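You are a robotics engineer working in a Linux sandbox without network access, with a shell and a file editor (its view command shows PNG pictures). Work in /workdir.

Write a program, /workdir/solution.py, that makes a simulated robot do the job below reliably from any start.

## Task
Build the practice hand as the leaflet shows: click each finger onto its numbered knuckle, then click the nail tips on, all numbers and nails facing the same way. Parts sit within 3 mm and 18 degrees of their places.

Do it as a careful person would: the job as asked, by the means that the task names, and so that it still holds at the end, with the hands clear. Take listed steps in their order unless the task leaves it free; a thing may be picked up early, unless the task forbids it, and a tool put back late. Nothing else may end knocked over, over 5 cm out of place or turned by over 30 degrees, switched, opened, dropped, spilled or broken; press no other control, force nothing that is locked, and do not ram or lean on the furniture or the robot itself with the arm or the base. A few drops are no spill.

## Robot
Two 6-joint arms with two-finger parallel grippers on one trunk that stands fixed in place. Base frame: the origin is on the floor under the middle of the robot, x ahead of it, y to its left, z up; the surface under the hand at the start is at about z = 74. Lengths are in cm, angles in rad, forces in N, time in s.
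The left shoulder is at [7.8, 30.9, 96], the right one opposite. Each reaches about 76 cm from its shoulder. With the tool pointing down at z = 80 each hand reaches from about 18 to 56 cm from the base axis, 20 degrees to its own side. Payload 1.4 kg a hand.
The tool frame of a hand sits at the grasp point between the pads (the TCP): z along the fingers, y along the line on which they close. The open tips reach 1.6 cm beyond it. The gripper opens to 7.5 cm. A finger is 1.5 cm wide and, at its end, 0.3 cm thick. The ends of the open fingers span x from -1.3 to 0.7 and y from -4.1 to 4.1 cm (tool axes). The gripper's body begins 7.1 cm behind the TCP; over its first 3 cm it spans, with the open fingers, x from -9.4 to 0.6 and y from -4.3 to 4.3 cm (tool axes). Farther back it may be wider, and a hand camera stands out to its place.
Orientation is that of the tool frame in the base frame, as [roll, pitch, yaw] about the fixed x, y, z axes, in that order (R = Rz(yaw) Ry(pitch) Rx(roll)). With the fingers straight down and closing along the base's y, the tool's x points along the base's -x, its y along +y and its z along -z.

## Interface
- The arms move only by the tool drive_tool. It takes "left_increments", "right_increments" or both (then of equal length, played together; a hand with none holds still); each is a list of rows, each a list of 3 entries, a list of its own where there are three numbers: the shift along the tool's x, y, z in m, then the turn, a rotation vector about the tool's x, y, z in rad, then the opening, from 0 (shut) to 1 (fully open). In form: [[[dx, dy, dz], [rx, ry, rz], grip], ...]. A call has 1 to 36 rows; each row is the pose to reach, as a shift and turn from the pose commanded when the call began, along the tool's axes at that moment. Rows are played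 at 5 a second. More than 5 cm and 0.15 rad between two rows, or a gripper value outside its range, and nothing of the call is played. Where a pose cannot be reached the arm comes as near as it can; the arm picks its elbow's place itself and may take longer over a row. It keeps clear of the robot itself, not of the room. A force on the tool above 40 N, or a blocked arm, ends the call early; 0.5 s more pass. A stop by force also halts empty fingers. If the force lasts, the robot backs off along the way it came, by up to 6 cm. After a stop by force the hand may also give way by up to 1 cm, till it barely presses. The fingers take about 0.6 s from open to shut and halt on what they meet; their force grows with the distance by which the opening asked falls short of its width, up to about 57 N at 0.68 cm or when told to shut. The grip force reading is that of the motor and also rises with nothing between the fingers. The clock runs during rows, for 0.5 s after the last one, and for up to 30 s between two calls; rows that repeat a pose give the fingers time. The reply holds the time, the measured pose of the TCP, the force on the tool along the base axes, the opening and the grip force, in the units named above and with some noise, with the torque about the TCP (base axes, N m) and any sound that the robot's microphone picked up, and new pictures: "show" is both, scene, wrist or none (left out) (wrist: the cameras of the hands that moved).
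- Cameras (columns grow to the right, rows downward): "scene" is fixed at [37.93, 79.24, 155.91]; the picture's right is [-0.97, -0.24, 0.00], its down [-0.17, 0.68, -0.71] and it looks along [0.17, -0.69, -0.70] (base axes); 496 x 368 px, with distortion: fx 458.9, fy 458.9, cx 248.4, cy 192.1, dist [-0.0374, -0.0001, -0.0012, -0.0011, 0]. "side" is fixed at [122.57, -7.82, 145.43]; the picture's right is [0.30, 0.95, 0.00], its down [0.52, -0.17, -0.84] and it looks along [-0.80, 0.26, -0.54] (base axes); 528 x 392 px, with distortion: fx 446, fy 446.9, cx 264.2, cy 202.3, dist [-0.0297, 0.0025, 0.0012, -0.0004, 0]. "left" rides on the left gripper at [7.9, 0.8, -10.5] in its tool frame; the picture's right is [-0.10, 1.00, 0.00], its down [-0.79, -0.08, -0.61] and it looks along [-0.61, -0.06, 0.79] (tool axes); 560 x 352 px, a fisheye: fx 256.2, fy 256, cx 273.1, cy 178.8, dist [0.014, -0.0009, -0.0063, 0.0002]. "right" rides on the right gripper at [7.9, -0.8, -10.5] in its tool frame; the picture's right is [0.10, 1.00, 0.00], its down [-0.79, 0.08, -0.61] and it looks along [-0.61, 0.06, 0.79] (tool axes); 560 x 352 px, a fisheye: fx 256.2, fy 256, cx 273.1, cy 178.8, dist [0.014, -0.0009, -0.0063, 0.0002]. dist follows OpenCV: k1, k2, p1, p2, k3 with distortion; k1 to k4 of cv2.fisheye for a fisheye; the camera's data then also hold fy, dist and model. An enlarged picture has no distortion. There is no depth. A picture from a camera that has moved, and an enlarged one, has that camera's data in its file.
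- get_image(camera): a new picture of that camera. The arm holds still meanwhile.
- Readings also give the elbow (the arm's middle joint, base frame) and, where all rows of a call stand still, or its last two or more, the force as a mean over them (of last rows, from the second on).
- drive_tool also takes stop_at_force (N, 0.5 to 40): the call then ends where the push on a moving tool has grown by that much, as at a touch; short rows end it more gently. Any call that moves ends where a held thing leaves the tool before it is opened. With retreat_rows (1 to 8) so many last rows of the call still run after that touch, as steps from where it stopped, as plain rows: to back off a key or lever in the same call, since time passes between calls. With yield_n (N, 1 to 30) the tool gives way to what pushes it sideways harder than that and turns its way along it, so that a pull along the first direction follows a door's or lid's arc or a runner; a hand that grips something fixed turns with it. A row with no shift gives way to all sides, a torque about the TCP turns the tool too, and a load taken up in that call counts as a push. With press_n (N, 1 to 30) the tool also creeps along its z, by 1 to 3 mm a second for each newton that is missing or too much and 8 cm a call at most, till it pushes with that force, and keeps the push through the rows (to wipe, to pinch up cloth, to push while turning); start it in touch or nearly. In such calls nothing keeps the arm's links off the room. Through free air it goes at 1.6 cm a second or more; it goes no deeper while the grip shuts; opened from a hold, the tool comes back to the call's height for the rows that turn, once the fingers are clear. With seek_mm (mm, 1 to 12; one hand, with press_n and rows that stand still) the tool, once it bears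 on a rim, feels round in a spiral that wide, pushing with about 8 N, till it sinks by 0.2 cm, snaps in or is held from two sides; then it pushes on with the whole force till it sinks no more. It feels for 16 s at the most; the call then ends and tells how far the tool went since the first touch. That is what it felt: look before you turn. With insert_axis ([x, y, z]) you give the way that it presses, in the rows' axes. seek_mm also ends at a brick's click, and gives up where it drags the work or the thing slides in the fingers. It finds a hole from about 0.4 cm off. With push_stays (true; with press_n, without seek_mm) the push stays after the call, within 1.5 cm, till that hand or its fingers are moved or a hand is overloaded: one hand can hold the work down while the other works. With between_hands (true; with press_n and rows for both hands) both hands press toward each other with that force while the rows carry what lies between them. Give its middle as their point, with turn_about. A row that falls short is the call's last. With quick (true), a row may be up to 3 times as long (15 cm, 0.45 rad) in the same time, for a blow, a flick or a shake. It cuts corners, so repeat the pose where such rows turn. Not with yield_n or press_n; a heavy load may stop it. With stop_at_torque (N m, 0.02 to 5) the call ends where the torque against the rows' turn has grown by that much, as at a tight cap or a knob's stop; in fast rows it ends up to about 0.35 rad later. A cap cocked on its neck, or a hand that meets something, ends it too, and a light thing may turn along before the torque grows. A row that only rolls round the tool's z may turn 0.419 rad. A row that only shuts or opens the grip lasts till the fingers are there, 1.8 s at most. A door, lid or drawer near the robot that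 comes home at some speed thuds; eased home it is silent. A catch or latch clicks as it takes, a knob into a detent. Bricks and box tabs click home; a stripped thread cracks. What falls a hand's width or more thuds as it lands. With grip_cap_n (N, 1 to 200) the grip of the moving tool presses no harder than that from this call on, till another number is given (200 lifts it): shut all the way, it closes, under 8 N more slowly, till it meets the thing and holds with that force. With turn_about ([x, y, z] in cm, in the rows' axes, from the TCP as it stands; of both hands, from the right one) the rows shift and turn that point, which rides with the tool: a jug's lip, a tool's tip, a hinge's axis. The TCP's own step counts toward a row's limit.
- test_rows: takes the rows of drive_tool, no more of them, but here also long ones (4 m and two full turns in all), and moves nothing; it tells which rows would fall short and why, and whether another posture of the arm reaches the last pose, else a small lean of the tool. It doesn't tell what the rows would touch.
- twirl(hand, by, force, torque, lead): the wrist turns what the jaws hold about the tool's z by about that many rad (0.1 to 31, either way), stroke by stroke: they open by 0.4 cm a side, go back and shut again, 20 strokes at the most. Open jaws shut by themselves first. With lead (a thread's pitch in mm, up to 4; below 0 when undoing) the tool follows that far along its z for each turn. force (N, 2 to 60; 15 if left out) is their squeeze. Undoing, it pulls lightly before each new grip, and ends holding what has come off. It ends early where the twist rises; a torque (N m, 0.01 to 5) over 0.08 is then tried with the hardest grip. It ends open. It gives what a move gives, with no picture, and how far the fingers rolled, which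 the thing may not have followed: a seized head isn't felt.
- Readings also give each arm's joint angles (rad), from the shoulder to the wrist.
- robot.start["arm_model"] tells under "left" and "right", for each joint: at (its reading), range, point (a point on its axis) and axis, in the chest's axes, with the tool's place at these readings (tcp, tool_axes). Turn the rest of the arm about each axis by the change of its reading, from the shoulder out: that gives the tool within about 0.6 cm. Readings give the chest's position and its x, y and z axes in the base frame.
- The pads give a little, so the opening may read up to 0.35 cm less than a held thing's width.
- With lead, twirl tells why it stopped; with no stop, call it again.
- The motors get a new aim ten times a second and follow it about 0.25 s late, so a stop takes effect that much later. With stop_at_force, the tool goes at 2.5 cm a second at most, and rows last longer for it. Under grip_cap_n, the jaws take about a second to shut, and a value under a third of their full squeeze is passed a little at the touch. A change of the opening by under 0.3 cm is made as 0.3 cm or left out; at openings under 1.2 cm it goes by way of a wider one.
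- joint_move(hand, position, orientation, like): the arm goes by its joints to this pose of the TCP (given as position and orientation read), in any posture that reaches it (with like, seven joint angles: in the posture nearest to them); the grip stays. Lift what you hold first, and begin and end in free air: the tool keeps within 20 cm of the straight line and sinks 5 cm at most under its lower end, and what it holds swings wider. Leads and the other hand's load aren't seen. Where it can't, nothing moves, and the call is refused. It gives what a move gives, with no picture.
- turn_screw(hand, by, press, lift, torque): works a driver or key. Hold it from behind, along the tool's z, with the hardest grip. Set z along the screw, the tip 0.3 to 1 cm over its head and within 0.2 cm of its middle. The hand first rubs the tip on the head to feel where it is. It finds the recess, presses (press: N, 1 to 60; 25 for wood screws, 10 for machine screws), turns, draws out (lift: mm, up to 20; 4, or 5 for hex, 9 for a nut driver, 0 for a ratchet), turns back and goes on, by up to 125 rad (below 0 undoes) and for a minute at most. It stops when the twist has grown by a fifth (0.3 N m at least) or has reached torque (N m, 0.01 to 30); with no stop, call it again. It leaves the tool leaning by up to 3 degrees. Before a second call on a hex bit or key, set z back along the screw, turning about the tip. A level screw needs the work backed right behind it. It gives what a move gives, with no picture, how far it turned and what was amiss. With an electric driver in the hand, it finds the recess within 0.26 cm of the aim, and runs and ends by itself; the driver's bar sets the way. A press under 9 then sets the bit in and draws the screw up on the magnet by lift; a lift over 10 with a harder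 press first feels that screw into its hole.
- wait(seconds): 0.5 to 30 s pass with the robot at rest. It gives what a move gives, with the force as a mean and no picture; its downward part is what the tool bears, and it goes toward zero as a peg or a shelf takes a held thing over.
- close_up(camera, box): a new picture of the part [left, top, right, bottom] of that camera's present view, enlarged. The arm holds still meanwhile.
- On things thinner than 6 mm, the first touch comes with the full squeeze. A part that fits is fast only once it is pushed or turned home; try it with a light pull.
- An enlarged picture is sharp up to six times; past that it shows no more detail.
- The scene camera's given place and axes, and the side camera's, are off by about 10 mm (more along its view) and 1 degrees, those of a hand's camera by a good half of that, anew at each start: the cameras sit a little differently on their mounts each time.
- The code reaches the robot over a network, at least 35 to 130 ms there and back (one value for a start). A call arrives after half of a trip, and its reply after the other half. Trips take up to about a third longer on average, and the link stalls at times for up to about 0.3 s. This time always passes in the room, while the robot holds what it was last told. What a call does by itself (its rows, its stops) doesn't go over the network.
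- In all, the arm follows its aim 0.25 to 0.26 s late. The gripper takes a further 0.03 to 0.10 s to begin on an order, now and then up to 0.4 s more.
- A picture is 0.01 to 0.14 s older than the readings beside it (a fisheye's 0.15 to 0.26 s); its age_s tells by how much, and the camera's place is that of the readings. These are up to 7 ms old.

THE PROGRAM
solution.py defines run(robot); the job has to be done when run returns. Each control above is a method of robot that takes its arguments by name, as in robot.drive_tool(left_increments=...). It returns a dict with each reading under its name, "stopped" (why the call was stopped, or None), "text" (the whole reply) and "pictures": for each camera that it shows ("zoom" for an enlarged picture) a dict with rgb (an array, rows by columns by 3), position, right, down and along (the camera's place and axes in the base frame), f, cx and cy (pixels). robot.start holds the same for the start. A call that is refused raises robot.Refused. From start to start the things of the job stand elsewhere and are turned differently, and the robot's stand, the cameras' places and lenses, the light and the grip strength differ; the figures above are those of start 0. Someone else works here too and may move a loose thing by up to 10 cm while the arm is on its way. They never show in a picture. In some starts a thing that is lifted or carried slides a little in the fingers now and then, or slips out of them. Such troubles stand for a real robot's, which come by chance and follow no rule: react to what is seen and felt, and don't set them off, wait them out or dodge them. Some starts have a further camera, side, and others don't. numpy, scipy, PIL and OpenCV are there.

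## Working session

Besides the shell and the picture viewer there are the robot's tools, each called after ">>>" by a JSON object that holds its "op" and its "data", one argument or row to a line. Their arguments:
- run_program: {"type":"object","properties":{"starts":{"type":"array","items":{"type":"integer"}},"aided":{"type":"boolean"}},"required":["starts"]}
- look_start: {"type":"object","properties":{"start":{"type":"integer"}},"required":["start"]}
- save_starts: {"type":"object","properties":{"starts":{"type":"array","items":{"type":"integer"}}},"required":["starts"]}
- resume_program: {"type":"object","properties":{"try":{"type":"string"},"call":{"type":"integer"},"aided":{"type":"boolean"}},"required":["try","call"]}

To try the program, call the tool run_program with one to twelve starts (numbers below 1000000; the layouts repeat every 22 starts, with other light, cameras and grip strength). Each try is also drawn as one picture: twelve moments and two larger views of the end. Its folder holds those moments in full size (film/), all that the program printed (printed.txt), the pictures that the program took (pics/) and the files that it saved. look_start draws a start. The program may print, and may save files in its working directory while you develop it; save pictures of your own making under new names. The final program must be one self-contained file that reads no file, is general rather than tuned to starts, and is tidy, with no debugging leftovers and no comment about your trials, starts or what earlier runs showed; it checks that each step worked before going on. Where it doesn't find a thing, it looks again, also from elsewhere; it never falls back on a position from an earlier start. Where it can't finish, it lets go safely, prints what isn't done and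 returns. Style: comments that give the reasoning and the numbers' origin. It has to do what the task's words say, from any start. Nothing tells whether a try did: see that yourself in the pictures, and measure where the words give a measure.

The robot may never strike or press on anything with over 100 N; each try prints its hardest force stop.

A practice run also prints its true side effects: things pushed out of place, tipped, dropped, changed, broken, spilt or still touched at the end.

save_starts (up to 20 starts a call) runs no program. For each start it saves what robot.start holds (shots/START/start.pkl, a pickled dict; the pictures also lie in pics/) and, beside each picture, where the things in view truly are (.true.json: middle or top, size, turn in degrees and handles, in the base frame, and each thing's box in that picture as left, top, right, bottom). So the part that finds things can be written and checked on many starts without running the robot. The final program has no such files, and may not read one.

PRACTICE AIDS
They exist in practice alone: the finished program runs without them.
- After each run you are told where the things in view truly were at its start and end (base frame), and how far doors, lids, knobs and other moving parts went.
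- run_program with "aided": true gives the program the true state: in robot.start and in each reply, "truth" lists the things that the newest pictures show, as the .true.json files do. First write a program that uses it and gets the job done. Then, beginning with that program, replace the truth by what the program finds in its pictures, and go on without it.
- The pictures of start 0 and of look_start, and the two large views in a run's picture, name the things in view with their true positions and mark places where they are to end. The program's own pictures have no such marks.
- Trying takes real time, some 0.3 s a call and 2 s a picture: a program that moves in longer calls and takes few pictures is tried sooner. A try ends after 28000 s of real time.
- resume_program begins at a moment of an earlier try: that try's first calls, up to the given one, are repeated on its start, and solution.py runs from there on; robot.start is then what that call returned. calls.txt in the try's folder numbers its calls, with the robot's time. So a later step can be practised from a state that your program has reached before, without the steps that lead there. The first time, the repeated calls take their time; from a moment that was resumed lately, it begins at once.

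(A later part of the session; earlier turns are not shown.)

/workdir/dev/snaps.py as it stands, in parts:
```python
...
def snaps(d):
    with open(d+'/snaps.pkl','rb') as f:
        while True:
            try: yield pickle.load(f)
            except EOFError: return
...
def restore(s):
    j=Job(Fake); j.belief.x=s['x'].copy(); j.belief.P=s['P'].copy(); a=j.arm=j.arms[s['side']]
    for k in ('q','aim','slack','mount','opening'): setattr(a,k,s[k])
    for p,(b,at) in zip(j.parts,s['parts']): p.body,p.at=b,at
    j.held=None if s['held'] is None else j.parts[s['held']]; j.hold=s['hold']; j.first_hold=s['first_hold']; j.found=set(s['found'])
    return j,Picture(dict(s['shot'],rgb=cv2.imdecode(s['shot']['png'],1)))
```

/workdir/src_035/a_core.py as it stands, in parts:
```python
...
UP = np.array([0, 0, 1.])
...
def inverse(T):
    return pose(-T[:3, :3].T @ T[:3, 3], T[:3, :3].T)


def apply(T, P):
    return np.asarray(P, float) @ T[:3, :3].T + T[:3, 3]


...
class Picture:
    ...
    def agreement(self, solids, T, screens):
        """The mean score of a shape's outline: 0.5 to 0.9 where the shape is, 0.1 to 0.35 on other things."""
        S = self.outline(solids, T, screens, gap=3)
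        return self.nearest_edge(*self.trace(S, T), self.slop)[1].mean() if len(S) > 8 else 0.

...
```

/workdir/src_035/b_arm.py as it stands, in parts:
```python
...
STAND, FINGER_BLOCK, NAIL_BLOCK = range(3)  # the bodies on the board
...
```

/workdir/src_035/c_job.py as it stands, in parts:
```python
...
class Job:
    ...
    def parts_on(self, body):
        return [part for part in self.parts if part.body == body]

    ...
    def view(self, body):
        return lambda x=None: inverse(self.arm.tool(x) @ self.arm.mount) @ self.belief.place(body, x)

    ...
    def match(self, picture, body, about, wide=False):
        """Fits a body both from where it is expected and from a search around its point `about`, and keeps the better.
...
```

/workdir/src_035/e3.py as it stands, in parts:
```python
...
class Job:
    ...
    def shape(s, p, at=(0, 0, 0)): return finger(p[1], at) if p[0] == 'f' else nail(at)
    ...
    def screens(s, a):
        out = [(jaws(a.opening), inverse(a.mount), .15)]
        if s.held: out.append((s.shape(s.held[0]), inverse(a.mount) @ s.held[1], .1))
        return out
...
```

```bash
cd /workdir && cat src/c_job.py
```

```text
# ---------------------------------------------------------------- the job

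# The leaflet builds the thumb, then index and little finger, then middle and ring finger; then their nail tips alike.
ORDER = [0, 1, 4, 2, 3]
FINGER_NAMES = ['thumb', 'index finger', 'middle finger', 'ring finger', 'little finger']
COLOURS = [('red', (190, 30, 30)), ('blue', (30, 60, 170)), ('yellow', (230, 190, 20)), ('green', (30, 150, 80)),
           ('purple', (120, 40, 130))]
BODY_NAMES = ['hand stand', 'finger block', 'nail block']

# Grasps in order of preference: arm, azimuth and tilt of the jaws, and how far behind the part's axis and above its
# foot the TCP lies. The fingers stand only 2.15 apart, so the jaws come in aslant, over the shorter neighbour. The
# values are worked out from the shapes, to keep jaws and camera clearest of the hand, the blocks and the other parts.
FINGER_GRASPS = [[('left', 5, 45, .7, 2.9)],
                 [('left', -20, 42, .6, 3.7)],
                 [('left', -58, 44, 1.05, 4.9), ('left', -45, 50, 1.15, 5.5)],
                 [('left', -64, 45, 1.05, 5.2), ('left', -54, 45, 1.1, 5.25)],
                 [('left', -45, 42, .75, 3.2)]]
NAIL_GRASPS = [[('right', 14, 48, .9, 1.9), ('left', 3, 48, .9, 1.9)],
               [('right', 60, 51, 1.05, 1.9), ('left', -68, 35, .3, 2.1), ('left', -60, 35, .3, 2.1)],
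               [('left', -62, 48, 1, 1.9)],
               [('left', -66, 48, 1, 1.9), ('left', -60, 48, 1, 1.9)],
               [('left', -60, 48, 1, 1.9)]]
OPEN = 4.2  # leaves over 1 cm on each side of a part, and as much to its neighbours on the block
HIGH = 103  # here the jaws pass 2.5 cm over the finished hand
# Where the tool goes to look for a thing (x, y, azimuth, tilt). From each the fisheye takes in most of the board.
OVERVIEWS = [(36, 15, 0, 15), (34, -2, -25, 20), (34, -6, 35, 20), (36, 38, 0, 15), (40, 0, 30, 30), (42, 15, 0, 25)]


class Trouble(Exception):
    """A step that didn't work in any of its attempts."""


class Part:
    """A finger or a nail tip. It stands `at` a place on a `body`, or is held; its `seat` is on the stand."""

    def __init__(self, i, is_nail):
        if is_nail:
            colour, self.rgb = COLOURS[i]
            self.name, self.shape, self.grasps = colour + ' nail tip', nail, NAIL_GRASPS[i]
            self.home, self.at, self.seat = NAIL_BLOCK, NAIL_PEGS[i], KNUCKLES[i] + LENGTHS[i] * UP
            self.height, self.width, self.peg_height = 3.7, 1.68, 0.8
        else:
            self.name, self.shape, self.grasps = FINGER_NAMES[i], partial(finger, i), FINGER_GRASPS[i]
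            self.home, self.at, self.seat = FINGER_BLOCK, FINGER_PEGS[i], KNUCKLES[i]
            self.height, self.width, self.peg_height = LENGTHS[i] + 0.8, 2 * FINGER_RADII[i][2], 1.2
        self.body, self.done = self.home, False


def grasp(azimuth, tilt, behind, height):
    """The tool's pose in a part's axes."""
    return pose(turn(np.radians(azimuth) * UP) @ [-behind, 0, height], leaning(azimuth, tilt))


def best(fits):
    """The fit that agrees best with its picture."""
    return max(fits, key=lambda fit: fit[2])


def circling(force):
    """Forces that push down while 3 N go once round, which works a part over its peg's chamfer or out of a jam."""
    sides = 3 * np.c_[ROUND[::4], np.zeros(8)]
    return [-0.6 * force * UP, *(sides - force * UP), sides[0] - force * UP, -force * UP, -6 * UP]


def ramp(peak):
    """Forces of one straight push."""
    return np.outer(np.r_[np.linspace(6, peak, 6)[1:], peak, np.linspace(peak, 4, 4)[1:]], -UP)


class Job:
    def __init__(self, robot):
        self.belief = Belief()
        self.arms = {side: Arm(robot, side, self.belief) for side in ('left', 'right')}
        self.arm = self.arms['right']
        self.parts = [Part(i, is_nail) for is_nail in (False, True) for i in ORDER]
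        self.bodies = [stand(), block(0.4, 1.0, 0.12), block(0.34, 0.6, 0.1)]
        self.found = set()
        # The part in the jaws, and its pose in the tool's axes: now, and when it last came to rest in them.
        self.held = self.hold = self.first_hold = None

    # ---- seeing

    def parts_on(self, body):
        return [part for part in self.parts if part.body == body]

    def solids(self, body, without=None):
        return self.bodies[body] + [solid for part in self.parts_on(body) if part is not without
                                    for solid in part.shape(part.at)]

    def view(self, body):
        return lambda x=None: inverse(self.arm.tool(x) @ self.arm.mount) @ self.belief.place(body, x)

    def screens(self, body):
        """What may hide a body: the jaws, the other bodies and the held part."""
        tool = inverse(self.arm.mount)
        screens = [(jaws(self.arm.opening), tool, 0.15)]
        screens += [(self.solids(other), self.view(other)(), 0.15) for other in self.found - {body}]
        return screens + ([(self.held.shape(), tool @ self.hold, 0.1)] if self.held else [])

    def screens_of(self, part, T):
        """What may hide a part on its body, whose pose in the camera's axes is T."""
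        return self.screens(part.body) + [(self.solids(part.body, without=part), T, 0.02)]

    def match(self, picture, body, about, wide=False):
        """Fits a body both from where it is expected and from a search around its point `about`, and keeps the better.
        A wide search covers the 6 degrees by which the camera may be off, and as much again in place."""
        expected, _, doubt = self.belief.expect(self.view(body))
        solids, screens = self.solids(body), self.screens(body)
        reach, rolls, scale = (40, np.radians([-6, -3, 0, 3, 6]), 0.06) if wide else (14, [0], 0.03)
        rough = picture.search(solids, expected, about, reach, screens, rolls, (1 - scale, 1, 1 + scale))
        return best([picture.fit(solids, T, expected, doubt, screens) for T in (expected, rough)])

    def look(self, body, about, wide=False, enlarged=False):
        """Corrects the belief from a wrist picture. Gives the picture, or None if the body isn't where expected."""
        picture = self.arm.picture(apply(self.view(body)(), about) if enlarged else None)
        T, doubt, score = self.match(picture, body, about, wide)
        if score < (0.45 if body == STAND else 0.55):  # many of the hand's edges are faint, skin before skin
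            return None
        self.belief.learn(self.view(body), T, doubt)
        return picture

    def recognise(self, picture, body):
        """Seeks a body all over a picture of the board, and tells if it is there."""
        fits, before = [], (self.belief.x.copy(), self.belief.P.copy())
        for x, y, yaw in picture.spots(self.arm.tool() @ self.arm.mount, self.belief.x[0] + BLOCK_TOP, body == STAND):
            # The disc doesn't show the stand's yaw. A block looks the same both ways round, but for its parts.
            for extra in (-0.3, -0.15, 0, 0.15, 0.3) if body == STAND else (0, np.pi):
                self.belief.guess(body, (x, y, yaw + extra))
                T, doubt, score = self.match(picture, body, (0, 0, 0))
                if body != STAND and self.parts_on(body):
                    parts = [picture.agreement(p.shape(p.at), T, self.screens_of(p, T)) for p in self.parts_on(body)]
                    score = (score + np.mean(parts)) / 2
                fits.append((score, (x, y, yaw + extra), T, doubt))
        score, spot, T, doubt = max(fits, key=lambda fit: fit[0], default=(0, None, None, None))
        if score < (0.6 if body == STAND else 0.55):
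            self.belief.x, self.belief.P = before
            return False
        self.belief.guess(body, spot)
        self.belief.learn(self.view(body), T, doubt)
        self.belief.unsettle(body, 0.2, 0.04)  # from afar a fit may catch on the wrong one of two close edges
        self.found.add(body)
        return True

    def sort_out(self, body):
        """Tells which part stands on which peg of a block: fingers by their length, nail tips by their colour."""
        picture = self.look(body, 3 * UP, enlarged=True)
        if not picture:
            return False
        parts, T = self.parts_on(body), self.view(body)()
        pegs = np.array([part.at for part in parts])
        if body == FINGER_BLOCK:
            likeness = [[picture.agreement(p.shape(at), T, self.screens(body)) for at in pegs] for p in parts]
        else:
            plate = [(-0.885, y, z) for y in (-0.2, 0, 0.2) for z in (1.6, 2, 2.4, 2.8)]
            seen = picture.tones_at(picture.pixels(apply(T, pegs[:, None] + plate))).mean(1)[:, 1:]
            known = Picture.tone(np.array([part.rgb for part in parts]))[:, 1:]
            likeness = unit(known - known.mean(0)) @ unit(seen - seen.mean(0)).T  # the means take out the colour cast
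        # Where the picture leaves it open, the order in which the kit is packed decides.
        for part, k in zip(parts, linear_sum_assignment(likeness + 0.05 * np.eye(len(parts)), maximize=True)[1]):
            part.at = pegs[k]
        return True

    def locate(self, body):
        """Finds a body anywhere on the board, from one overview after another."""
        full = body != STAND and len(self.parts_on(body)) == 5
        self.found.discard(body)
        for x, y, azimuth, tilt in OVERVIEWS:
            goal = pose((x, y, HIGH), leaning(azimuth, tilt))
            if self.arm.reaches(goal):
                self.rise()
                self.arm.move(goal)
                if self.recognise(self.arm.picture(), body) and (not full or self.sort_out(body)):
                    return
        raise Trouble('the %s was not found' % BODY_NAMES[body])

    def check_hold(self, picture, margin):
        """Finds how the part sits in the jaws. The grasp tells that better than a picture can, above all along the line
        of sight; so the part counts as having slid only if that agrees better by the margin."""
        camera, solids = inverse(self.arm.mount), self.held.shape()
        screens = [self.screens(STAND)[0], (self.solids(STAND), self.view(STAND)(), 0.05)]
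        expected, doubt = camera @ self.first_hold, np.diag([.06, .06, .1, .012, .012, .01]) ** 2
        firm = picture.fit(solids, camera @ self.hold, expected, doubt, screens)
        slid = best([picture.fit(solids, T, T, 9 * doubt, screens, spreads=(8, 6, 5, 4, 3, 2.5, 2, 2, 2))
                     for T in (expected @ pose(z * UP) for z in np.arange(-1.8, 0.7, 0.3))])
        if slid[2] > max(0.45, firm[2] + margin):
            self.hold = self.first_hold = self.arm.mount @ slid[0]
        elif firm[2] > 0.45:
            self.hold = self.arm.mount @ firm[0]

    # ---- moving about

    def rise(self):
        T = self.arm.tool()
        if T[2, 3] < HIGH - 2:
            self.arm.move(pose((HIGH - T[2, 3]) * UP) @ T)

    def park(self):
        """Takes the arm up and out to its own side, clear of the board and of the other arm."""
        self.rise()
        self.arm.move(pose((26, 48 if self.arm.side == 'left' else -48, HIGH), leaning(0, 10)))

    def use(self, side):
        if self.arms[side] is not self.arm:
            self.park()
            self.arm = self.arms[side]

    def travel(self, goal):
        """Goes up clear of the blocks' parts, along a lane 6 cm before the hand, and in and down to the goal."""
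        frame = self.belief.place(STAND)
        start, end = (inverse(frame) @ T for T in (self.arm.tool(), goal))
        # The jaws' tips hang 1.5 cm under the TCP. A held part hangs lower, and may slide by another centimetre.
        hanging = start[2, 3] - (start @ self.hold)[2, 3] + 1 if self.held else 1.5
        tallest = max([1] + [part.height for part in self.parts_on(FINGER_BLOCK) + self.parts_on(NAIL_BLOCK)])
        floor = BLOCK_TOP + tallest + hanging + 1.5
        path = [pose((min(T[0, 3], x), T[1, 3], max(T[2, 3], floor)), T[:3, :3])
                for T, x in ((start, np.inf), (start, -6), (end, -6), (end, np.inf))]
        arrived = self.arm.move(*[frame @ T for T in path], goal)
        self.check_grip()
        return arrived and np.linalg.norm(offset(goal, self.arm.tool())[:3]) < 2.5

    def approach(self, body, goal, about):
        """Goes to a pose near a body and sees that it is still there; if it has been moved, finds it anew."""
        for attempt in range(4):
            if attempt:
                self.locate(body)
            if self.travel(goal()) and self.look(body, about, wide=True):
                return
        raise Trouble('the %s could not be reached' % BODY_NAMES[body])

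    # ---- taking a part

    def choose(self, part):
        """The first grasp with which an arm reaches both the part and its seat."""
        ends = [self.belief.place(part.body) @ pose(part.at), self.belief.place(STAND) @ pose(part.seat)]
        for side, *numbers in part.grasps:
            G = grasp(*numbers)
            if all(self.arms[side].reaches(pose(up * UP) @ T @ G) for T in ends for up in (0, 5)):
                break
        return side, G

    def close_on(self, part, G):
        """Brings the open jaws, which stand about the part, to the grasp G and shuts them. Tells if it is good."""
        arm, body, middle = self.arm, part.body, part.at + 2 * UP
        for _ in range(3):
            if not self.look(body, middle):
                return False
            goal = self.belief.place(body) @ pose(part.at) @ G
            if np.linalg.norm(offset(arm.tool(), goal)[3:]) > 0.025:
                arm.move(goal)
            before = arm.tool()
            settled = arm.trim(np.zeros(3), goal[:3, 3], within=(0.15, 0.12, 0.1))
            if settled and np.linalg.norm(offset(before, arm.tool())[:3]) < 0.3:  # so short a way needs no new look
                break
        arm.shut()
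        self.belief.unsettle(body, 0.1, 0.01)  # the closing jaws may draw the block along
        if abs(arm.opening + 0.15 - part.width) > 0.3 or not self.look(body, middle):  # the pads give by 0.15
            return False
        self.hold = self.first_hold = inverse(arm.tool()) @ self.belief.place(body) @ pose(part.at)
        # At the hand the jaws have some 0.4 cm of room, of which the grasp may use up no more than a part.
        miss = inverse(self.hold)[:3, 3] - G[:3, 3]
        return abs(miss[:2] @ unit(G[:2, 2])) < 0.22 and abs(miss[2]) < 0.3

    def pick(self, part):
        body = part.body
        if body not in self.found:
            self.locate(body)
        side, G = self.choose(part)
        self.use(side)
        hover = max(other.height for other in self.parts_on(body)) + 3 - G[2, 3]

        def goal(up=hover):
            return self.belief.place(body) @ pose(part.at + up * UP) @ G

        for _ in range(3):
            self.arm.grip = OPEN / 7.5
            self.approach(body, goal, part.at + 2 * UP)
            self.arm.move(goal(), goal(0), stride=1.2)
            for _ in range(2):
                if self.close_on(part, G):
                    self.held, part.body = part, None
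                    self.arm.move(pose(2 * UP) @ self.arm.tool(), stride=0.4)  # slowly off the peg, 1 cm long
                    self.belief.unsettle(body, 0.1, 0.01)
                    return
                self.arm.open_to(OPEN)
            self.arm.move(pose(hover * UP) @ self.arm.tool(), stride=1.2)
        raise Trouble('the %s could not be picked up' % part.name)

    def check_grip(self):
        if self.held and self.arm.opening < 0.8:  # half the thinnest part's width
            part, self.held = self.held, None
            raise Trouble('the %s slipped out of the jaws' % part.name)

    # ---- putting it on

    def foot(self):
        """Where the held part's foot is from its seat, in the stand's axes."""
        return (inverse(self.belief.place(STAND)) @ self.arm.tool() @ self.hold)[:3, 3] - self.held.seat

    def seat(self, *shift):
        return self.belief.place(STAND) @ pose(self.held.seat + shift)

    def goal(self, *shift):
        """The tool's pose that has the held part upright, facing as the hand does, so far from its seat."""
        return self.seat(*shift) @ inverse(self.hold)

    def inspect(self, margin=0.09):
        """Sees the hand and the held part in one enlarged picture, so that the camera's own errors cancel."""
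        self.check_grip()
        picture = self.look(STAND, self.held.seat + 0.6 * self.foot() + 0.2 * self.held.height * UP, enlarged=True)
        if picture:
            self.check_hold(picture, margin)
        return picture

    def line_up(self, aside):
        """Brings the part's foot 0.5 cm over its peg, or that much aside of it. Tells if it got there."""
        arm, top = self.arm, self.held.peg_height
        for _ in range(4):
            if not self.inspect():
                return False
            if np.linalg.norm(offset(arm.tool(), self.goal(0, 0, 0))[3:]) > 0.03 or self.foot()[2] < top:
                arm.move(self.goal(*aside, top + 0.8))
            before = self.foot()
            arm.trim(self.hold[:3, 3], self.seat(*aside, top)[:3, 3], within=(0.1, 0.2, 0.08), above=0.5)
            if np.hypot(*(self.foot() - before)[:2]) < 0.15:
                break
        return np.hypot(*(self.foot()[:2] - aside)) < 0.25

    def press_home(self):
        """Sets the part on its peg and pushes ever harder till it snaps. Tells if it did.

        A finger slides down freely, and is lowered all the way first: a force would tip it in the jaws meanwhile. A
        nail tip sinks only under force. Clicks take up to 25 N, and the joints' friction takes up to 10 N more.
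        """
        self.arm.lower(self.hold[:3, 3], self.foot()[2] - 0.1)
        first = None
        for k, forces in enumerate([*map(circling, (6, 9, 13)), *map(ramp, (16, 22, 27, 31)), circling(27), ramp(35)]):
            if k < 3 and self.foot()[2] < 0.35:
                continue
            self.arm.press(self.hold[:3, 3], self.seat(0, 0, max(0.15, self.foot()[2] - 0.2))[2, 3], forces)
            self.belief.unsettle(STAND, 0.03, 0.005)
            self.check_grip()
            if 'snap' in self.arm.sounds:
                return True
            # A part that has skidded off, or hasn't sunk at all under 22 N, isn't on its peg.
            height, astray = self.foot()[2], np.hypot(*self.foot()[:2]) > 0.6
            first = height if first is None else first
            if astray or k >= 4 and height > max(0.35, first - 0.15):
                break
        return False

    def lift_off(self):
        """Draws the part off its peg with a light pull. Tells if it came."""
        self.arm.relax()
        for _ in range(3):
            self.arm.move(self.goal(*self.foot()[:2], self.held.peg_height + 0.9), stride=0.4)
            if self.foot()[2] > self.held.peg_height + 0.3:
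                return True
        return False

    def fit_on(self, part):
        arm, top = self.arm, part.peg_height
        arm.sounds = ''
        # The pictures err most along the line of sight, so further attempts are spread along it.
        for shift in 2 * (0, -0.22, 0.22, 0, -0.4, 0.4):
            if shift == 0:  # 3 cm before its seat, the part hides none of the pegs
                self.approach(STAND, lambda: self.goal(-3, 0, top + 1), part.seat)
                self.inspect()
                arm.move(self.goal(-1.5, 0, top + 0.8), self.goal(0, 0, top + 0.8), stride=0.7)
            ahead = unit((inverse(self.belief.place(STAND)) @ arm.tool())[:2, 2])
            if self.line_up(shift * ahead):
                if self.press_home() or not self.lift_off():  # what withstands the pull is fast, even if unheard
                    return
                self.inspect(margin=0)  # the pushes may have shifted it in the jaws
        raise Trouble('the %s would not go on' % part.name)

    def let_go(self, part):
        """Opens no wider than the neighbours allow, and leaves upward till the jaws' tips are over the part."""
        arm = self.arm
        arm.relax()
        arm.open_to(part.width + 0.4)
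        part.body, part.at, self.held = STAND, part.seat, None
        frame = self.belief.place(STAND)
        T = inverse(frame) @ arm.tool()
        clear = part.seat[2] + part.height + 2.5 - T[2, 3]
        arm.move(frame @ pose((-0.3, 0, clear)) @ T, frame @ pose((-4, 0, clear)) @ T, stride=0.8)

    def confirm(self, part):
        """Measures that the part has stayed on, within the task's 3 mm and 18 degrees. It may have clicked in a few
        degrees askew; unclicked it would stand 4 mm high, so its outline is fitted from there as well."""
        doubt = np.diag([.06, .06, .15, .04, .04, .08]) ** 2
        for attempt in range(3):
            if attempt:
                self.arm.move(pose((-2, 0, 0)) @ self.arm.tool())
            picture = self.look(STAND, part.seat + 2 * UP, wide=attempt > 0, enlarged=True)
            if picture:
                T = self.view(STAND)()
                starts, screens = [T @ pose(part.seat + z * UP) for z in (0, 0.4)], self.screens_of(part, T)
                seen, _, score = best([picture.fit(part.shape(), S, S, doubt, screens) for S in starts])
                shift, turned = np.linalg.norm(offset(starts[0], seen).reshape(2, 3), axis=1)
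                if score > 0.55 and shift < 0.3 and turned < np.radians(18):
                    part.done = True
                    return
        raise Trouble('the %s is not seen in its place' % part.name)

    def put_down(self):
        """Stands a part that is still held on the free strip between its block's two rows of pegs."""
        part = self.held
        if not part:
            return
        spot = np.array([0, part.at[1], BLOCK_TOP])

        def goal(up):
            return self.belief.place(part.home) @ pose(spot + up * UP) @ inverse(self.hold)

        self.approach(part.home, lambda: goal(8), spot)
        self.arm.move(goal(8), goal(-0.3), stride=0.8)
        self.arm.open_to(part.width + 1)
        self.held = None

    def build(self):
        self.use('left')
        self.locate(FINGER_BLOCK)  # its long edges tell the camera's tilt, without which the knuckles are hard to match
        self.locate(STAND)
        for part in self.parts:
            self.pick(part)
            self.fit_on(part)
            self.let_go(part)
            self.confirm(part)


def run(robot):
    job = Job(robot)
    for step in (job.build, job.put_down, job.park):
        try:
            step()
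        except (Trouble, robot.Refused) as trouble:
            print('Stopped:', trouble)
    undone = [part.name for part in job.parts if not part.done]
    if undone:
        print('Not put on:', ', '.join(undone))
```

```bash
cd /workdir && grep -n "FAIL" -B6 -A8 runs/037_start3517/log.txt | head -80; ls runs/037_start3517 | head -30
```

```text
174- 265.2  367  15 #158   move right 1 to [ 46.21 -10.31  79.75] miss [0.2  0.14 0.15] [-0.1 -0.3  0.1] sag [-1 -2 -3  0  0  0]
175- 269.3  374  15 #159   move right 5 to [44.99  6.69 91.15] miss [ 0.27 -0.35  0.02] [ 0.2 -0.  -0. ] sag [ 1 -2 -4  0  0  2]
176- 269.3  375  15 #160  look 0 w q 0.63 corr [-0.11  0.05 -0.18] 
177- 269.3  377  15 #161  look 0 e q 0.66 corr [ 0.02 -0.01 -0.03] 
178- 269.3  377  16      hold 0 [0.82 0.86] [ 0.07 -0.05  0.02] [0.4 0.3] loose [ 0.13 -0.01  0.  ] BASE [-2.74 -0.37  1.62] [-0.1  0.1  0.1] red n 1.5
179- 272.3  383  16 #162   move right 2 to [47.86  6.59 90.92] miss [-0.27  0.23  0.02] [-0.2  0.1 -0.2] sag [ 1 -2 -4  0  0  2]
180: 272.3  385  16 #163  look 0 e q 0.16 corr [0. 0. 0.] FAIL
181: 272.3  385  16 lined FAIL [0. 0.] [-0.28  0.22  1.62]
182: 272.3  386  16 #164  look 0 e q 0.16 corr [0. 0. 0.] FAIL
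183: 272.3  386  16 lined FAIL [-0.21 -0.05] [-0.28  0.22  1.62]
184: 272.3  388  16 #165  look 0 e q 0.16 corr [0. 0. 0.] FAIL
185: 272.3  388  16 lined FAIL [0.21 0.05] [-0.28  0.22  1.62]
186- 275.7  393  16 #166   move right 5 to [44.87  6.7  91.12] miss [ 0.09 -0.14 -0.13] [0.4 0.3 0.2] sag [ 1 -3 -3 -2  0  1]
187- 275.7  395  16 #167  look 0 w q 0.63 corr [ 0.09 -0.06  0.03] 
188- 275.7  396  17 #168  look 0 e q 0.67 corr [ 0.03 -0.02 -0.04] 
189- 275.7  396  17      hold 0 [0.81 0.86] [ 0.07 -0.05  0.01] [0.4 0.3] loose [ 0.13 -0.02 -0.  ] BASE [-2.79 -0.23  1.66] [-0.1  0.1 -0.6] red n 1.5
190- 278.6  402  17 #169   move right 2 to [47.85  6.59 90.92] miss [-0.25  0.28 -0.04] [-0.3  0.  -0.1] sag [ 1 -3 -3 -2  0  1]
191- 278.6  403  17 #170  look 0 e q 0.65 corr [ 0.21 -0.2   0.01] 
192- 278.6  403  17      hold 0 [0.81 0.85] [ 0.06 -0.05  0.02] [0.5 0.3] loose [ 0.11 -0.02  0.01] BASE [-0.06  0.07  1.59] [ 0.2 -0.  -0.1] red n 1.5
193- 281.5  409  17    trim True 2 [-0.06  0.08  0.79] -> [ 0.03 -0.02  0.43] [[-4.0, 2.0], [-18.0, 20.0], [-9.0, 12.0]]
calls.txt
film
film.png
log.txt
pics
printed.txt
snaps.pkl
solution.py
v007_look.jpg
v011_look.jpg
v013_look.jpg
v016_look.jpg
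v019_look.jpg
v020_hold.jpg
v022_hold.jpg
v026_hold.jpg
v031_hold.jpg
v035_hold.jpg
v043_look.jpg
v045_look.jpg
v047_look.jpg
v051_look.jpg
v054_look.jpg
v057_look.jpg
v058_hold.jpg
v060_hold.jpg
v064_hold.jpg
v073_look.jpg
v075_look.jpg
v077_look.jpg
```

```bash
cd /workdir && ls runs/037_start3517 | grep v16; ls runs/037_start3517 | grep v17; cat mont.py; cat src/x_dbg.py
```

```text
v160_look.jpg
v161_hold.jpg
v163_look.jpg
v164_look.jpg
v165_look.jpg
v167_look.jpg
v168_hold.jpg
v170_hold.jpg
import sys, cv2, numpy as np
def mont(files, out, cols=3, scale=1.0, labels=True):
    ims=[cv2.imread(f) if isinstance(f,str) else f for f in files]
    ims=[cv2.resize(i,None,fx=scale,fy=scale,interpolation=cv2.INTER_CUBIC if scale>1 else cv2.INTER_AREA) for i in ims]
    H=max(i.shape[0] for i in ims); W=max(i.shape[1] for i in ims)
    rows=(len(ims)+cols-1)//cols
    M=np.zeros((rows*H,cols*W,3),np.uint8)
    for k,i in enumerate(ims):
        r,c=divmod(k,cols); M[r*H:r*H+i.shape[0],c*W:c*W+i.shape[1]]=i
        if labels and isinstance(files[k],str): cv2.putText(M,files[k].split('/')[-1][:-4],(c*W+3,r*H+14),0,0.5,(0,255,255),1)
    cv2.imwrite(out,M)
if __name__=='__main__':
    mont(sys.argv[4:],sys.argv[1],int(sys.argv[2]),float(sys.argv[3]))


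# ---- dev hooks
import pickle, time as _tm
_T0 = _tm.time()
np.set_printoptions(precision=2, suppress=True, linewidth=200)
_N = [0]; _F = open('log.txt', 'w'); _T = [0]
def log(*a): print('%6.1f %4.0f %3.0f' % (_T[0], _tm.time() - _T0, _tm.process_time()), *a, file=_F, flush=True)
def wrap(cls, name):
    def deco(f):
        old = getattr(cls, name); setattr(cls, name, lambda self, *a, **k: f(old, self, *a, **k))
    return deco
def overlay(pic, items, name):
    im = pic.shot['rgb'][:, :, ::-1].copy()
    for solids, T, screens in items:
        S = pic.outline(solids, T, screens, gap=6)
        if not len(S): continue
        u, n = pic.trace(S, T); r, w = pic.nearest_edge(u, n, 1.2)
        for p, ww in zip(u, w): cv2.circle(im, tuple(np.round(p * 16).astype(int)), 12, (0, 255, 0) if ww > .3 else (0, 0, 255), -1, cv2.LINE_AA, 4)
    f = 'v%03d_%s' % (_N[0], name); cv2.imwrite(f + '.jpg', im); return f
@wrap(Arm, 'note')
def _(old, s, r):
    old(s, r); _T[0] = r['time']; _N[0] += r is not s.robot.start
    if r.get('stopped'): log('#%d' % _N[0], 'STOPPED', r['stopped']); print('STOPPED', r['time'], r['stopped'])
    for h in re.findall('heard:.*', r['text']): log('#%d' % _N[0], h); 'snap' in h or print(r['time'], h)
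@wrap(Arm, 'picture')
def _(old, s, *a, **k):
    _N[0] += 1; s.last = old(s, *a, **k); return s.last
@wrap(Arm, 'trim')
def _(old, s, point, target, *a, **k):
    n = _N[0]; m0 = apply(s.tool(), point) - target; r = old(s, point, target, *a, **k)
    log('   trim', r, _N[0] - n, m0, '->', apply(s.tool(), point) - target, (s.kicks.T * 1000).round().tolist()); return r
@wrap(Arm, 'move')
def _(old, s, *g, **k):
    r = old(s, *g, **k); d = offset(g[-1], s.tool()); log('#%d' % _N[0], '  move', s.side, len(g), 'to', g[-1][:3, 3], 'miss', s.tool()[:3, 3] - g[-1][:3, 3], np.degrees(d[3:]).round(1), 'sag', (s.sag * 1000).round().astype(int)); return r
for _n in ('lower', 'press'):
    @wrap(Arm, _n)
    def _(old, s, *a, _n=_n, **k):
        r = old(s, *a, **k); log('#%d' % _N[0], '  ', _n, np.abs(a[-1]).max().round(2), 'base', _J[0].foot() if _J[0].held else '', s.reply[s.side + '_force']); return r
_J = [None]
@wrap(Job, '__init__')
def _(old, s, r): _J[0] = s; old(s, r)
def snap(s, kind, pic, *args):
    a = s.arm; shot = {k: v for k, v in pic.shot.items() if k != 'rgb'}
    shot['png'] = cv2.imencode('.png', pic.shot['rgb'])[1]
    state = dict(kind=kind, n=_N[0], args=args, shot=shot, x=s.belief.x.copy(), P=s.belief.P.copy(), side=a.side, q=a.q, aim=a.aim, slack=a.slack, mount=a.mount, opening=a.opening,
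                 parts=[(p.body, p.at) for p in s.parts], held=s.parts.index(s.held) if s.held else None, hold=s.hold, first_hold=s.first_hold, found=set(s.found))
    with open('snaps.pkl', 'ab') as f: pickle.dump(state, f)
_IN = [0]
@wrap(Job, 'match')
def _(old, s, pic, *a, **k):
    if not _IN[0]: snap(s, 'match', pic, *a, *k.values())
    return old(s, pic, *a, **k)
@wrap(Job, 'match')
def _(old, s, *a, **k): s.m = old(s, *a, **k); return s.m
@wrap(Job, 'look')
def _(old, s, body, about, **k):
    p = lambda: apply(inverse(s.belief.place(body)), s.arm.tool()[:3, 3]); p0 = p(); r = old(s, body, about, **k)
    f = overlay(s.arm.last, [(s.solids(body), s.m[0], s.screens(body))], 'look') if not (s.held and k.get('enlarged')) or not r else ''
    log('#%d' % _N[0], ' look', body, ''.join(n[0] for n in k if k[n]), 'q %.2f' % s.m[2], 'corr', p() - p0, 'FAIL' if not r else ''); return r
_FITS = []
@wrap(Picture, 'fit')
def _(old, s, *a, **k): r = old(s, *a, **k); _FITS.append(r); return r
@wrap(Job, 'check_hold')
def _(old, s, pic, margin):
    del _FITS[:]; h0 = s.first_hold; r = old(s, pic, margin); V = s.view(STAND)(); sc = s.screens(STAND); slid = max(_FITS[1:], key=lambda f: f[2])
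    c, d = offset(h0, s.hold), offset(h0, s.arm.mount @ slid[0]); k = 0 if h0 is s.first_hold else 2
    overlay(pic, [(s.solids(STAND), V, sc), (s.held.shape(), inverse(s.arm.mount) @ s.hold, [sc[0], (s.solids(STAND), V, .05)])], 'hold')
    rel = inverse(s.belief.place(STAND)) @ s.arm.tool() @ s.hold
    log('     hold', k, np.array([_FITS[0][2], slid[2]]), c[:3], np.degrees(c[3:5]).round(1), 'loose', d[:3], 'BASE', s.foot(), np.degrees(offset(np.eye(4), rel)[3:]).round(1), s.held.name[:5], s.arm.opening); return r
@wrap(Job, 'recognise')
def _(old, s, pic, body):
    del _FITS[:]; snap(s, 'recognise', pic, body); _IN[0] = 1; r = old(s, pic, body); _IN[0] = 0
    log('LOCATED' if r else 'locate FAIL', body, np.array(sorted(f[2] for f in _FITS)[::-2][:5]), s.belief.x[1 + 3 * body:4 + 3 * body], s.belief.x[0]); return r
_lsa = linear_sum_assignment
def linear_sum_assignment(M, maximize):
    import itertools; tot = sorted((M[range(5), p].sum(), p) for p in itertools.permutations(range(5)))[::-1]
    log('SORTED' if tot[0][1] == (0, 1, 2, 3, 4) else 'SORT FAIL', tot[0][1], 'margin %.2f' % (tot[0][0] - tot[1][0])); return _lsa(M, maximize=maximize)
@wrap(Job, 'close_on')
def _(old, s, part, G):
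    s.hold = None; r = old(s, part, G); log('closed', r if r else 'FAIL', s.arm.side, s.arm.opening, '' if s.hold is None else inverse(s.hold)[:3, 3] - G[:3, 3]); return r
@wrap(Job, 'pick')
def _(old, s, part):
    log('PICK', part.name); old(s, part)
@wrap(Job, 'line_up')
def _(old, s, aside):
    r = old(s, aside); log('lined', r if r else 'FAIL', aside, s.foot()); return r
@wrap(Job, 'fit_on')
def _(old, s, part):
    n = _N[0]; old(s, part); log('ON', part.name, _N[0] - n)
@wrap(Job, 'confirm')
def _(old, s, part):
    n = _N[0]
    try: old(s, part)
    finally:
        f = best(_FITS[-2:]); d = offset(s.view(STAND)() @ pose(part.seat), f[0])
        log('shown' if _N[0] == n + 1 and part.done else 'shown FAIL', part.name, '%.2f' % f[2], d[:3], np.degrees(d[3:]).round(1))
def resumed(robot, k, done):
    class Fake: start = pickle.load(open('/workdir/shots/%d/start.pkl' % (k % 22 if k >= 40 else k), 'rb'))
    keep = Arm.anchor; Arm.anchor = lambda s: None; j = Job(Fake); Arm.anchor = keep
    for a in j.arms.values(): a.robot = robot; a.note(robot.start); a.note(robot.start); a.aim = a.q; a.grip = min(1, a.opening / 7.5)
    for a in j.arms.values(): a.anchor()
    j.arm = j.arms['left']
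    for p in j.parts[:done]: p.done, p.body, p.at = True, STAND, p.seat
    return j
```

```bash
cd /workdir && python3 mont.py pics/a.png 3 0.8 runs/037_start3517/v161_hold.jpg runs/037_start3517/v163_look.jpg runs/037_start3517/v170_hold.jpg
```

```text
(no output)
```

View /workdir/pics/a.png

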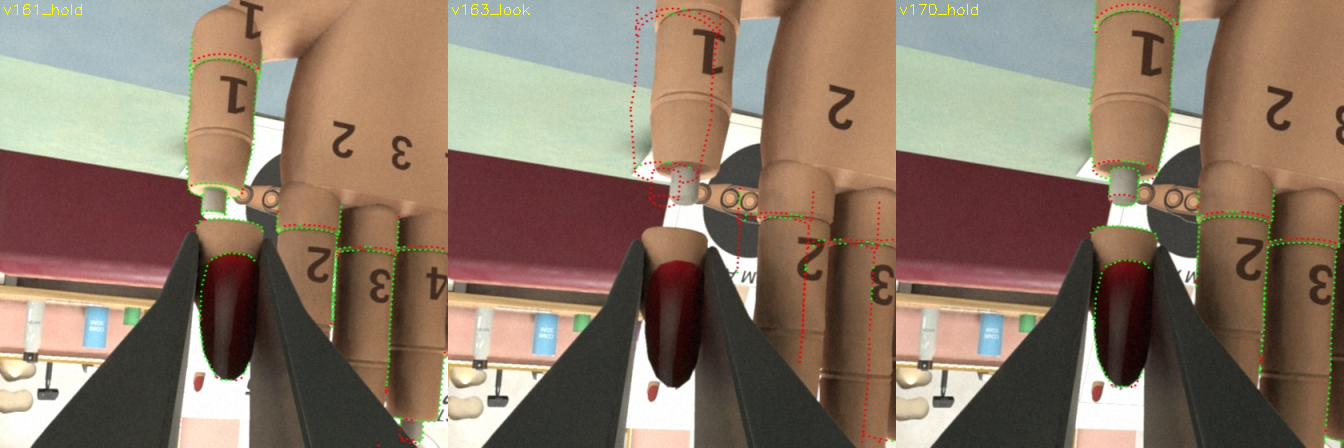

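```bash
cd /workdir && cat dev/snaps.py; ls dev; cat mk.sh
```

```text
import pickle,glob,sys,os
os.environ['OMP_NUM_THREADS']='1';os.environ['OPENBLAS_NUM_THREADS']='1'
for f in ('a_core','b_arm','c_job'): exec(open(f'/workdir/src/{f}.py').read())
cv2.setNumThreads(1)
np.set_printoptions(precision=2,suppress=True,linewidth=200)
def snaps(d):
    with open(d+'/snaps.pkl','rb') as f:
        while True:
            try: yield pickle.load(f)
            except EOFError: return
class Fake: start=pickle.load(open('/workdir/shots/0/start.pkl','rb'))
Arm.anchor=lambda s:None; Arm.calibrate=lambda s:np.eye(4)
def restore(s):
    j=Job(Fake); j.belief.x=s['x'].copy(); j.belief.P=s['P'].copy(); a=j.arm=j.arms[s['side']]
    for k in ('q','aim','slack','mount','opening'): setattr(a,k,s[k])
    for p,(b,at) in zip(j.parts,s['parts']): p.body,p.at=b,at
    j.held=None if s['held'] is None else j.parts[s['held']]; j.hold=s['hold']; j.first_hold=s['first_hold']; j.found=set(s['found'])
    return j,Picture(dict(s['shot'],rgb=cv2.imdecode(s['shot']['png'],1)))
ba0.py
base.py
clear.py
clear2.py
conf.pkl
conf.py
dry.py
e1.py
e2.py
err0.py
find0.py
find1.py
g1.pkl
g2.pkl
geo0.py
geo1.py
geo2.py
geo3.py
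geo4.py
ident.py
ik0.py
kin.py
lay.py
leaf.py
opt.py
p0.pkl
reach.py
reach2.py
rec.py
score.py
slide.py
slide2.py
snaps.py
st0.py
st1.py
st2.py
st3.py
st4.py
stat.py
sum.py
t1.py
t2.py
told.py
v1.py
v2.py
vis0.py
cat src/a_core.py src/b_arm.py src/c_job.py src/x_dbg.py > solution.py; python3 -c "import ast;ast.parse(open('solution.py').read())"
```

```bash
cd /workdir && grep -h " look " runs/03[57]_start*/log.txt runs/029_start*/log.txt runs/028_start*/log.txt | grep FAIL | head -30; echo; grep -c " look " runs/03[57]_start*/log.txt | awk -F: '{s+=$2} END {print s}'
cat > dev/wide.py <<'E'
exec(open('/workdir/dev/snaps.py').read())
for s in snaps('/workdir/runs/037_start3517'):
    if s['kind']=='match' and s['n'] in (161,163,164,165,170):
        j,pic=restore(s); body,about=s['args'][:2]
        E=j.view(body)()
        out=[]
        for w in (False,True):
            T,d,sc=j.match(pic,body,about,w)
            out.append((round(sc,2),apply(inverse(T),j.arm.mount[:3,:3].T@-j.arm.mount[:3,3])-apply(inverse(E),j.arm.mount[:3,:3].T@-j.arm.mount[:3,3])))
        print(s['n'],s['slack'],out)
E
python3 dev/wide.py
```

```text
 232.6  326  14 #132  look 2 w q 0.31 corr [0. 0. 0.] FAIL
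 272.3  385  16 #163  look 0 e q 0.16 corr [0. 0. 0.] FAIL
 272.3  386  16 #164  look 0 e q 0.16 corr [0. 0. 0.] FAIL
 272.3  388  16 #165  look 0 e q 0.16 corr [0. 0. 0.] FAIL
 360.0  558  20 #209  look 2 w q 0.50 corr [0. 0. 0.] FAIL
 377.3  575  23 #216  look 2 w q 0.54 corr [0. 0. 0.] FAIL
 410.0  605  25 #233  look 2 w q 0.53 corr [0. 0. 0.] FAIL
 424.2  616  26 #238  look 2 w q 0.53 corr [0. 0. 0.] FAIL

1910
161 -0.0029 [(np.float64(0.66), array([ 0.01, -0.01, -0.05])), (np.float64(0.66), array([ 0.01, -0.01, -0.05]))]
163 0.0029 [(np.float64(0.16), array([-0.03,  0.02, -0.  ])), (np.float64(0.64), array([ 0.35, -0.35, -0.02]))]
164 0.0029 [(np.float64(0.6), array([ 0.34, -0.35, -0.06])), (np.float64(0.65), array([ 0.35, -0.35, -0.02]))]
165 0.0029 [(np.float64(0.59), array([ 0.35, -0.35, -0.06])), (np.float64(0.64), array([ 0.35, -0.35, -0.02]))]
170 0.0029 [(np.float64(0.65), array([ 0.2 , -0.19, -0.01])), (np.float64(0.65), array([ 0.2 , -0.19, -0.01]))]
```

```bash
cd /workdir && for f in runs/0{28,29,35,37}_start*/log.txt; do grep -h "SORT" $f | awk '{printf "%s ", $NF}'; echo; done | sort -n | head -60 | tr '\n' '|'; echo; grep -h "SORT FAIL" runs/0*/log.txt | head
```

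```text
0.13 0.83 |0.16 0.82 |0.16 0.83 |0.20 0.87 |0.20 0.89 |0.22 0.80 |0.23 0.88 |0.23 0.89 |0.23 0.90 |0.24 0.91 |0.25 0.91 |0.25 0.96 |0.26 0.87 |0.26 0.91 |0.27 0.86 |0.27 0.86 |0.28 0.89 |0.31 0.93 |0.34 0.92 |0.36 0.91 |0.37 0.92 |0.40 0.87 |0.41 0.90 |0.41 0.95 |0.42 0.85 |0.42 0.89 |0.42 0.93 |0.42 0.93 |0.43 0.86 |0.44 0.85 |0.45 0.84 |0.46 0.82 0.88 |0.46 0.85 |0.46 0.87 |0.46 0.90 |0.46 0.91 |0.47 0.76 |0.47 0.85 |0.47 0.87 |0.47 0.88 |0.48 0.78 |0.48 0.81 |0.49 0.78 |0.50 0.78 |0.51 0.80 |0.52 0.75 |0.52 0.80 |0.55 0.80 |
```

```bash
cd /workdir && nproc && cat > dev/sortt.py <<'E'
exec(open('/workdir/dev/snaps.py').read())
import itertools
from multiprocessing import Pool
def margin(M):
    tot=sorted(((M[range(5),p].sum(),p) for p in itertools.permutations(range(5))),reverse=True)
    true=M[range(5),range(5)].sum()
    other=[t for t in tot if t[1]!=(0,1,2,3,4)][0]
    return true-other[0], other[1]
def one(d):
    for s in snaps(d):
        if s['kind']=='match' and s['args'][0]==FINGER_BLOCK and np.allclose(s['args'][1],3*UP) and s['shot'].get('model')!='fisheye':
            j,pic=restore(s)
            T,doubt,sc=j.match(pic,FINGER_BLOCK,3*UP)
            parts=j.parts_on(FINGER_BLOCK); pegs=np.array([p.at for p in parts])
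            scr=j.screens(FINGER_BLOCK)
            A=np.array([[pic.agreement(p.shape(at),T,scr) for at in pegs] for p in parts])
            B=np.array([[pic.agreement(p.shape(at)[1:],T,scr) for at in pegs] for p in parts])
            eye=inverse(T)[:3,3]
            ang=[np.degrees(np.arctan2(np.hypot(*(eye-a)[:2]),eye[2]-6)) for a in pegs]
            return d[-14:], margin(A), margin(B), margin(A+B)[0], np.round(ang), eye.round()
if __name__=='__main__':
    ds=sorted(glob.glob('/workdir/runs/03[57]_start*')+glob.glob('/workdir/runs/029_start*')+glob.glob('/workdir/runs/028_start*'))
    with Pool(4) as p:
        R=[r for r in p.map(one,ds) if r]
    for r in sorted(R,key=lambda r:r[1][0]): print(r[0],'%.2f'%r[1][0],r[1][1],'%.2f'%r[2][0],r[2][1],'%.2f'%r[3],r[4],r[5])
E
python3 dev/sortt.py
```

```text
2
s/028_start137 0.02 (0, 4, 2, 3, 1) 0.00 (4, 3, 2, 1, 0) 0.02 [53. 49. 54. 57. 57.] [-26. -33.  36.]
s/029_start181 0.05 (0, 1, 2, 4, 3) 0.00 (4, 3, 2, 1, 0) 0.05 [53. 49. 53. 57. 56.] [-26. -33.  37.]
s/029_start159 0.06 (0, 4, 2, 3, 1) 0.00 (4, 3, 2, 1, 0) 0.06 [54. 50. 54. 57. 57.] [-26. -33.  36.]
s/029_start148 0.10 (0, 1, 2, 4, 3) 0.00 (4, 3, 2, 1, 0) 0.10 [45. 40. 47. 51. 50.] [-23. -23.  36.]
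s/028_start126 0.10 (0, 1, 2, 4, 3) -0.62 (4, 3, 2, 1, 0) -0.51 [45. 41. 47. 51. 50.] [-23. -22.  36.]
s/035_start152 0.13 (0, 4, 2, 3, 1) 0.00 (4, 1, 3, 2, 0) 0.16 [44. 38. 45. 49. 49.] [-22. -21.  36.]
s/035_start148 0.13 (0, 1, 2, 4, 3) 0.00 (4, 3, 2, 1, 0) 0.13 [45. 40. 47. 51. 50.] [-23. -23.  36.]
s/028_start139 0.13 (0, 1, 2, 4, 3) -0.42 (4, 3, 2, 1, 0) -0.13 [48. 42. 49. 53. 52.] [-22. -25.  35.]
s/029_start142 0.13 (0, 1, 2, 4, 3) 0.00 (4, 1, 3, 2, 0) 0.13 [43. 38. 45. 48. 48.] [-22. -20.  37.]
s/035_start161 0.13 (0, 1, 2, 4, 3) 0.00 (4, 3, 2, 1, 0) 0.13 [48. 42. 49. 53. 52.] [-22. -26.  36.]
s/037_start555 0.14 (0, 1, 2, 4, 3) 0.00 (4, 3, 2, 1, 0) 0.14 [53. 49. 53. 56. 56.] [-26. -33.  37.]
s/028_start123 0.16 (0, 1, 2, 4, 3) 0.00 (4, 1, 3, 2, 0) 0.16 [44. 39. 46. 50. 49.] [-23. -21.  36.]
s/029_start145 0.16 (0, 1, 2, 4, 3) 0.00 (4, 1, 3, 2, 0) 0.16 [45. 40. 47. 51. 50.] [-23. -21.  35.]
037_start16180 0.16 (0, 1, 2, 4, 3) 0.00 (4, 1, 3, 2, 0) 0.16 [44. 39. 46. 49. 49.] [-23. -21.  36.]
s/029_start151 0.16 (0, 4, 2, 3, 1) 0.09 (0, 4, 2, 3, 1) 0.25 [38. 32. 40. 45. 44.] [-17. -18.  36.]
s/028_start120 0.18 (0, 1, 2, 4, 3) 0.00 (4, 1, 3, 2, 0) 0.18 [43. 38. 45. 49. 48.] [-23. -21.  37.]
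s/028_start104 0.18 (0, 1, 2, 4, 3) -0.60 (4, 3, 2, 0, 1) -0.40 [46. 41. 47. 51. 50.] [-23. -23.  36.]
037_start40213 0.20 (0, 4, 2, 3, 1) -0.15 (4, 0, 3, 2, 1) 0.22 [39. 34. 41. 46. 45.] [-19. -19.  36.]
s/035_start151 0.24 (0, 1, 2, 4, 3) -0.24 (4, 1, 3, 0, 2) 0.24 [39. 32. 40. 45. 45.] [-18. -19.  36.]
s/028_start121 0.26 (0, 1, 2, 4, 3) 0.70 (0, 4, 2, 3, 1) 0.98 [45. 40. 47. 50. 50.] [-22. -22.  35.]
37_start612345 0.26 (0, 4, 2, 3, 1) -0.22 (4, 1, 3, 0, 2) 0.26 [39. 33. 41. 46. 45.] [-18. -19.  36.]
s/035_start155 0.29 (0, 1, 2, 4, 3) 0.57 (0, 1, 2, 4, 3) 0.86 [43. 38. 45. 49. 48.] [-22. -21.  37.]
s/029_start143 0.31 (0, 4, 2, 3, 1) 0.61 (0, 4, 2, 3, 1) 0.91 [44. 39. 46. 50. 49.] [-23. -22.  36.]
s/029_start150 0.31 (0, 1, 2, 4, 3) 0.65 (0, 1, 2, 4, 3) 0.96 [40. 36. 43. 47. 45.] [-23. -15.  36.]
s/035_start156 0.31 (0, 1, 2, 4, 3) 0.69 (0, 4, 2, 3, 1) 1.01 [40. 35. 43. 46. 45.] [-21. -16.  35.]
37_start999001 0.32 (0, 4, 2, 3, 1) 0.58 (0, 1, 2, 4, 3) 0.91 [40. 36. 43. 47. 45.] [-22. -17.  37.]
s/035_start157 0.32 (0, 4, 2, 3, 1) 0.64 (0, 4, 2, 3, 1) 0.96 [41. 37. 44. 48. 46.] [-23. -17.  36.]
s/035_start158 0.32 (0, 1, 2, 4, 3) 0.69 (2, 1, 0, 3, 4) 1.09 [43. 38. 45. 49. 48.] [-22. -21.  36.]
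s/029_start146 0.34 (0, 1, 2, 4, 3) 0.72 (0, 4, 2, 3, 1) 1.10 [36. 30. 39. 43. 42.] [-18. -16.  37.]
/037_start2001 0.35 (0, 1, 2, 4, 3) 0.75 (0, 4, 2, 3, 1) 1.13 [35. 30. 38. 42. 40.] [-19. -14.  37.]
/037_start3517 0.35 (0, 1, 2, 4, 3) 0.60 (0, 4, 2, 3, 1) 0.98 [38. 32. 40. 45. 44.] [-18. -18.  36.]
s/035_start154 0.35 (0, 1, 2, 4, 3) 0.81 (0, 1, 2, 4, 3) 1.17 [34. 32. 39. 42. 39.] [-22. -10.  37.]
s/029_start141 0.36 (0, 1, 2, 4, 3) 0.75 (0, 1, 2, 4, 3) 1.11 [36. 33. 41. 44. 41.] [-22. -12.  37.]
s/028_start132 0.36 (0, 1, 2, 4, 3) 0.72 (0, 1, 2, 4, 3) 1.08 [35. 33. 40. 43. 40.] [-22.  -9.  36.]
037_start91234 0.36 (0, 1, 2, 4, 3) 0.76 (0, 1, 2, 4, 3) 1.12 [36. 33. 41. 43. 40.] [-23.  -9.  36.]
s/035_start160 0.36 (0, 1, 2, 4, 3) 0.80 (2, 1, 0, 3, 4) 1.19 [36. 32. 40. 44. 41.] [-21. -11.  35.]
s/029_start147 0.36 (0, 1, 2, 4, 3) 0.79 (0, 1, 2, 4, 3) 1.15 [36. 30. 38. 43. 42.] [-18. -16.  36.]
s/028_start105 0.36 (0, 1, 2, 4, 3) 0.68 (0, 1, 2, 4, 3) 1.05 [34. 32. 39. 41. 38.] [-23.  -8.  38.]
s/028_start122 0.37 (0, 1, 2, 4, 3) 0.79 (0, 1, 2, 4, 3) 1.16 [33. 28. 37. 41. 39.] [-18. -11.  35.]
037_start27182 0.37 (0, 1, 2, 4, 3) 0.75 (2, 1, 0, 3, 4) 1.19 [34. 29. 38. 41. 40.] [-19. -12.  36.]
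/037_start8080 0.38 (0, 1, 2, 4, 3) 0.74 (0, 1, 2, 4, 3) 1.12 [35. 32. 40. 43. 40.] [-22. -11.  37.]
037_start31415 0.39 (0, 1, 2, 4, 3) 0.64 (0, 4, 2, 3, 1) 1.02 [35. 30. 38. 43. 42.] [-18. -15.  36.]
s/035_start162 0.39 (0, 1, 2, 4, 3) 0.76 (2, 1, 0, 3, 4) 1.16 [34. 32. 39. 41. 38.] [-22.  -7.  36.]
s/028_start127 0.40 (0, 1, 2, 4, 3) 0.70 (0, 2, 1, 3, 4) 1.16 [33. 31. 39. 41. 38.] [-21.  -7.  36.]
s/028_start140 0.41 (0, 1, 2, 4, 3) 0.80 (0, 4, 2, 3, 1) 1.23 [33. 32. 39. 41. 37.] [-22.  -6.  37.]
s/035_start153 0.42 (0, 1, 2, 4, 3) 0.74 (0, 1, 2, 4, 3) 1.16 [35. 30. 38. 43. 42.] [-18. -15.  36.]
s/029_start144 0.42 (0, 4, 2, 3, 1) 0.75 (2, 1, 0, 3, 4) 1.19 [32. 27. 36. 40. 39.] [-17. -12.  36.]
/037_start7778 0.45 (0, 4, 2, 3, 1) 0.74 (0, 2, 1, 3, 4) 1.21 [31. 27. 35. 39. 37.] [-18. -11.  37.]
```

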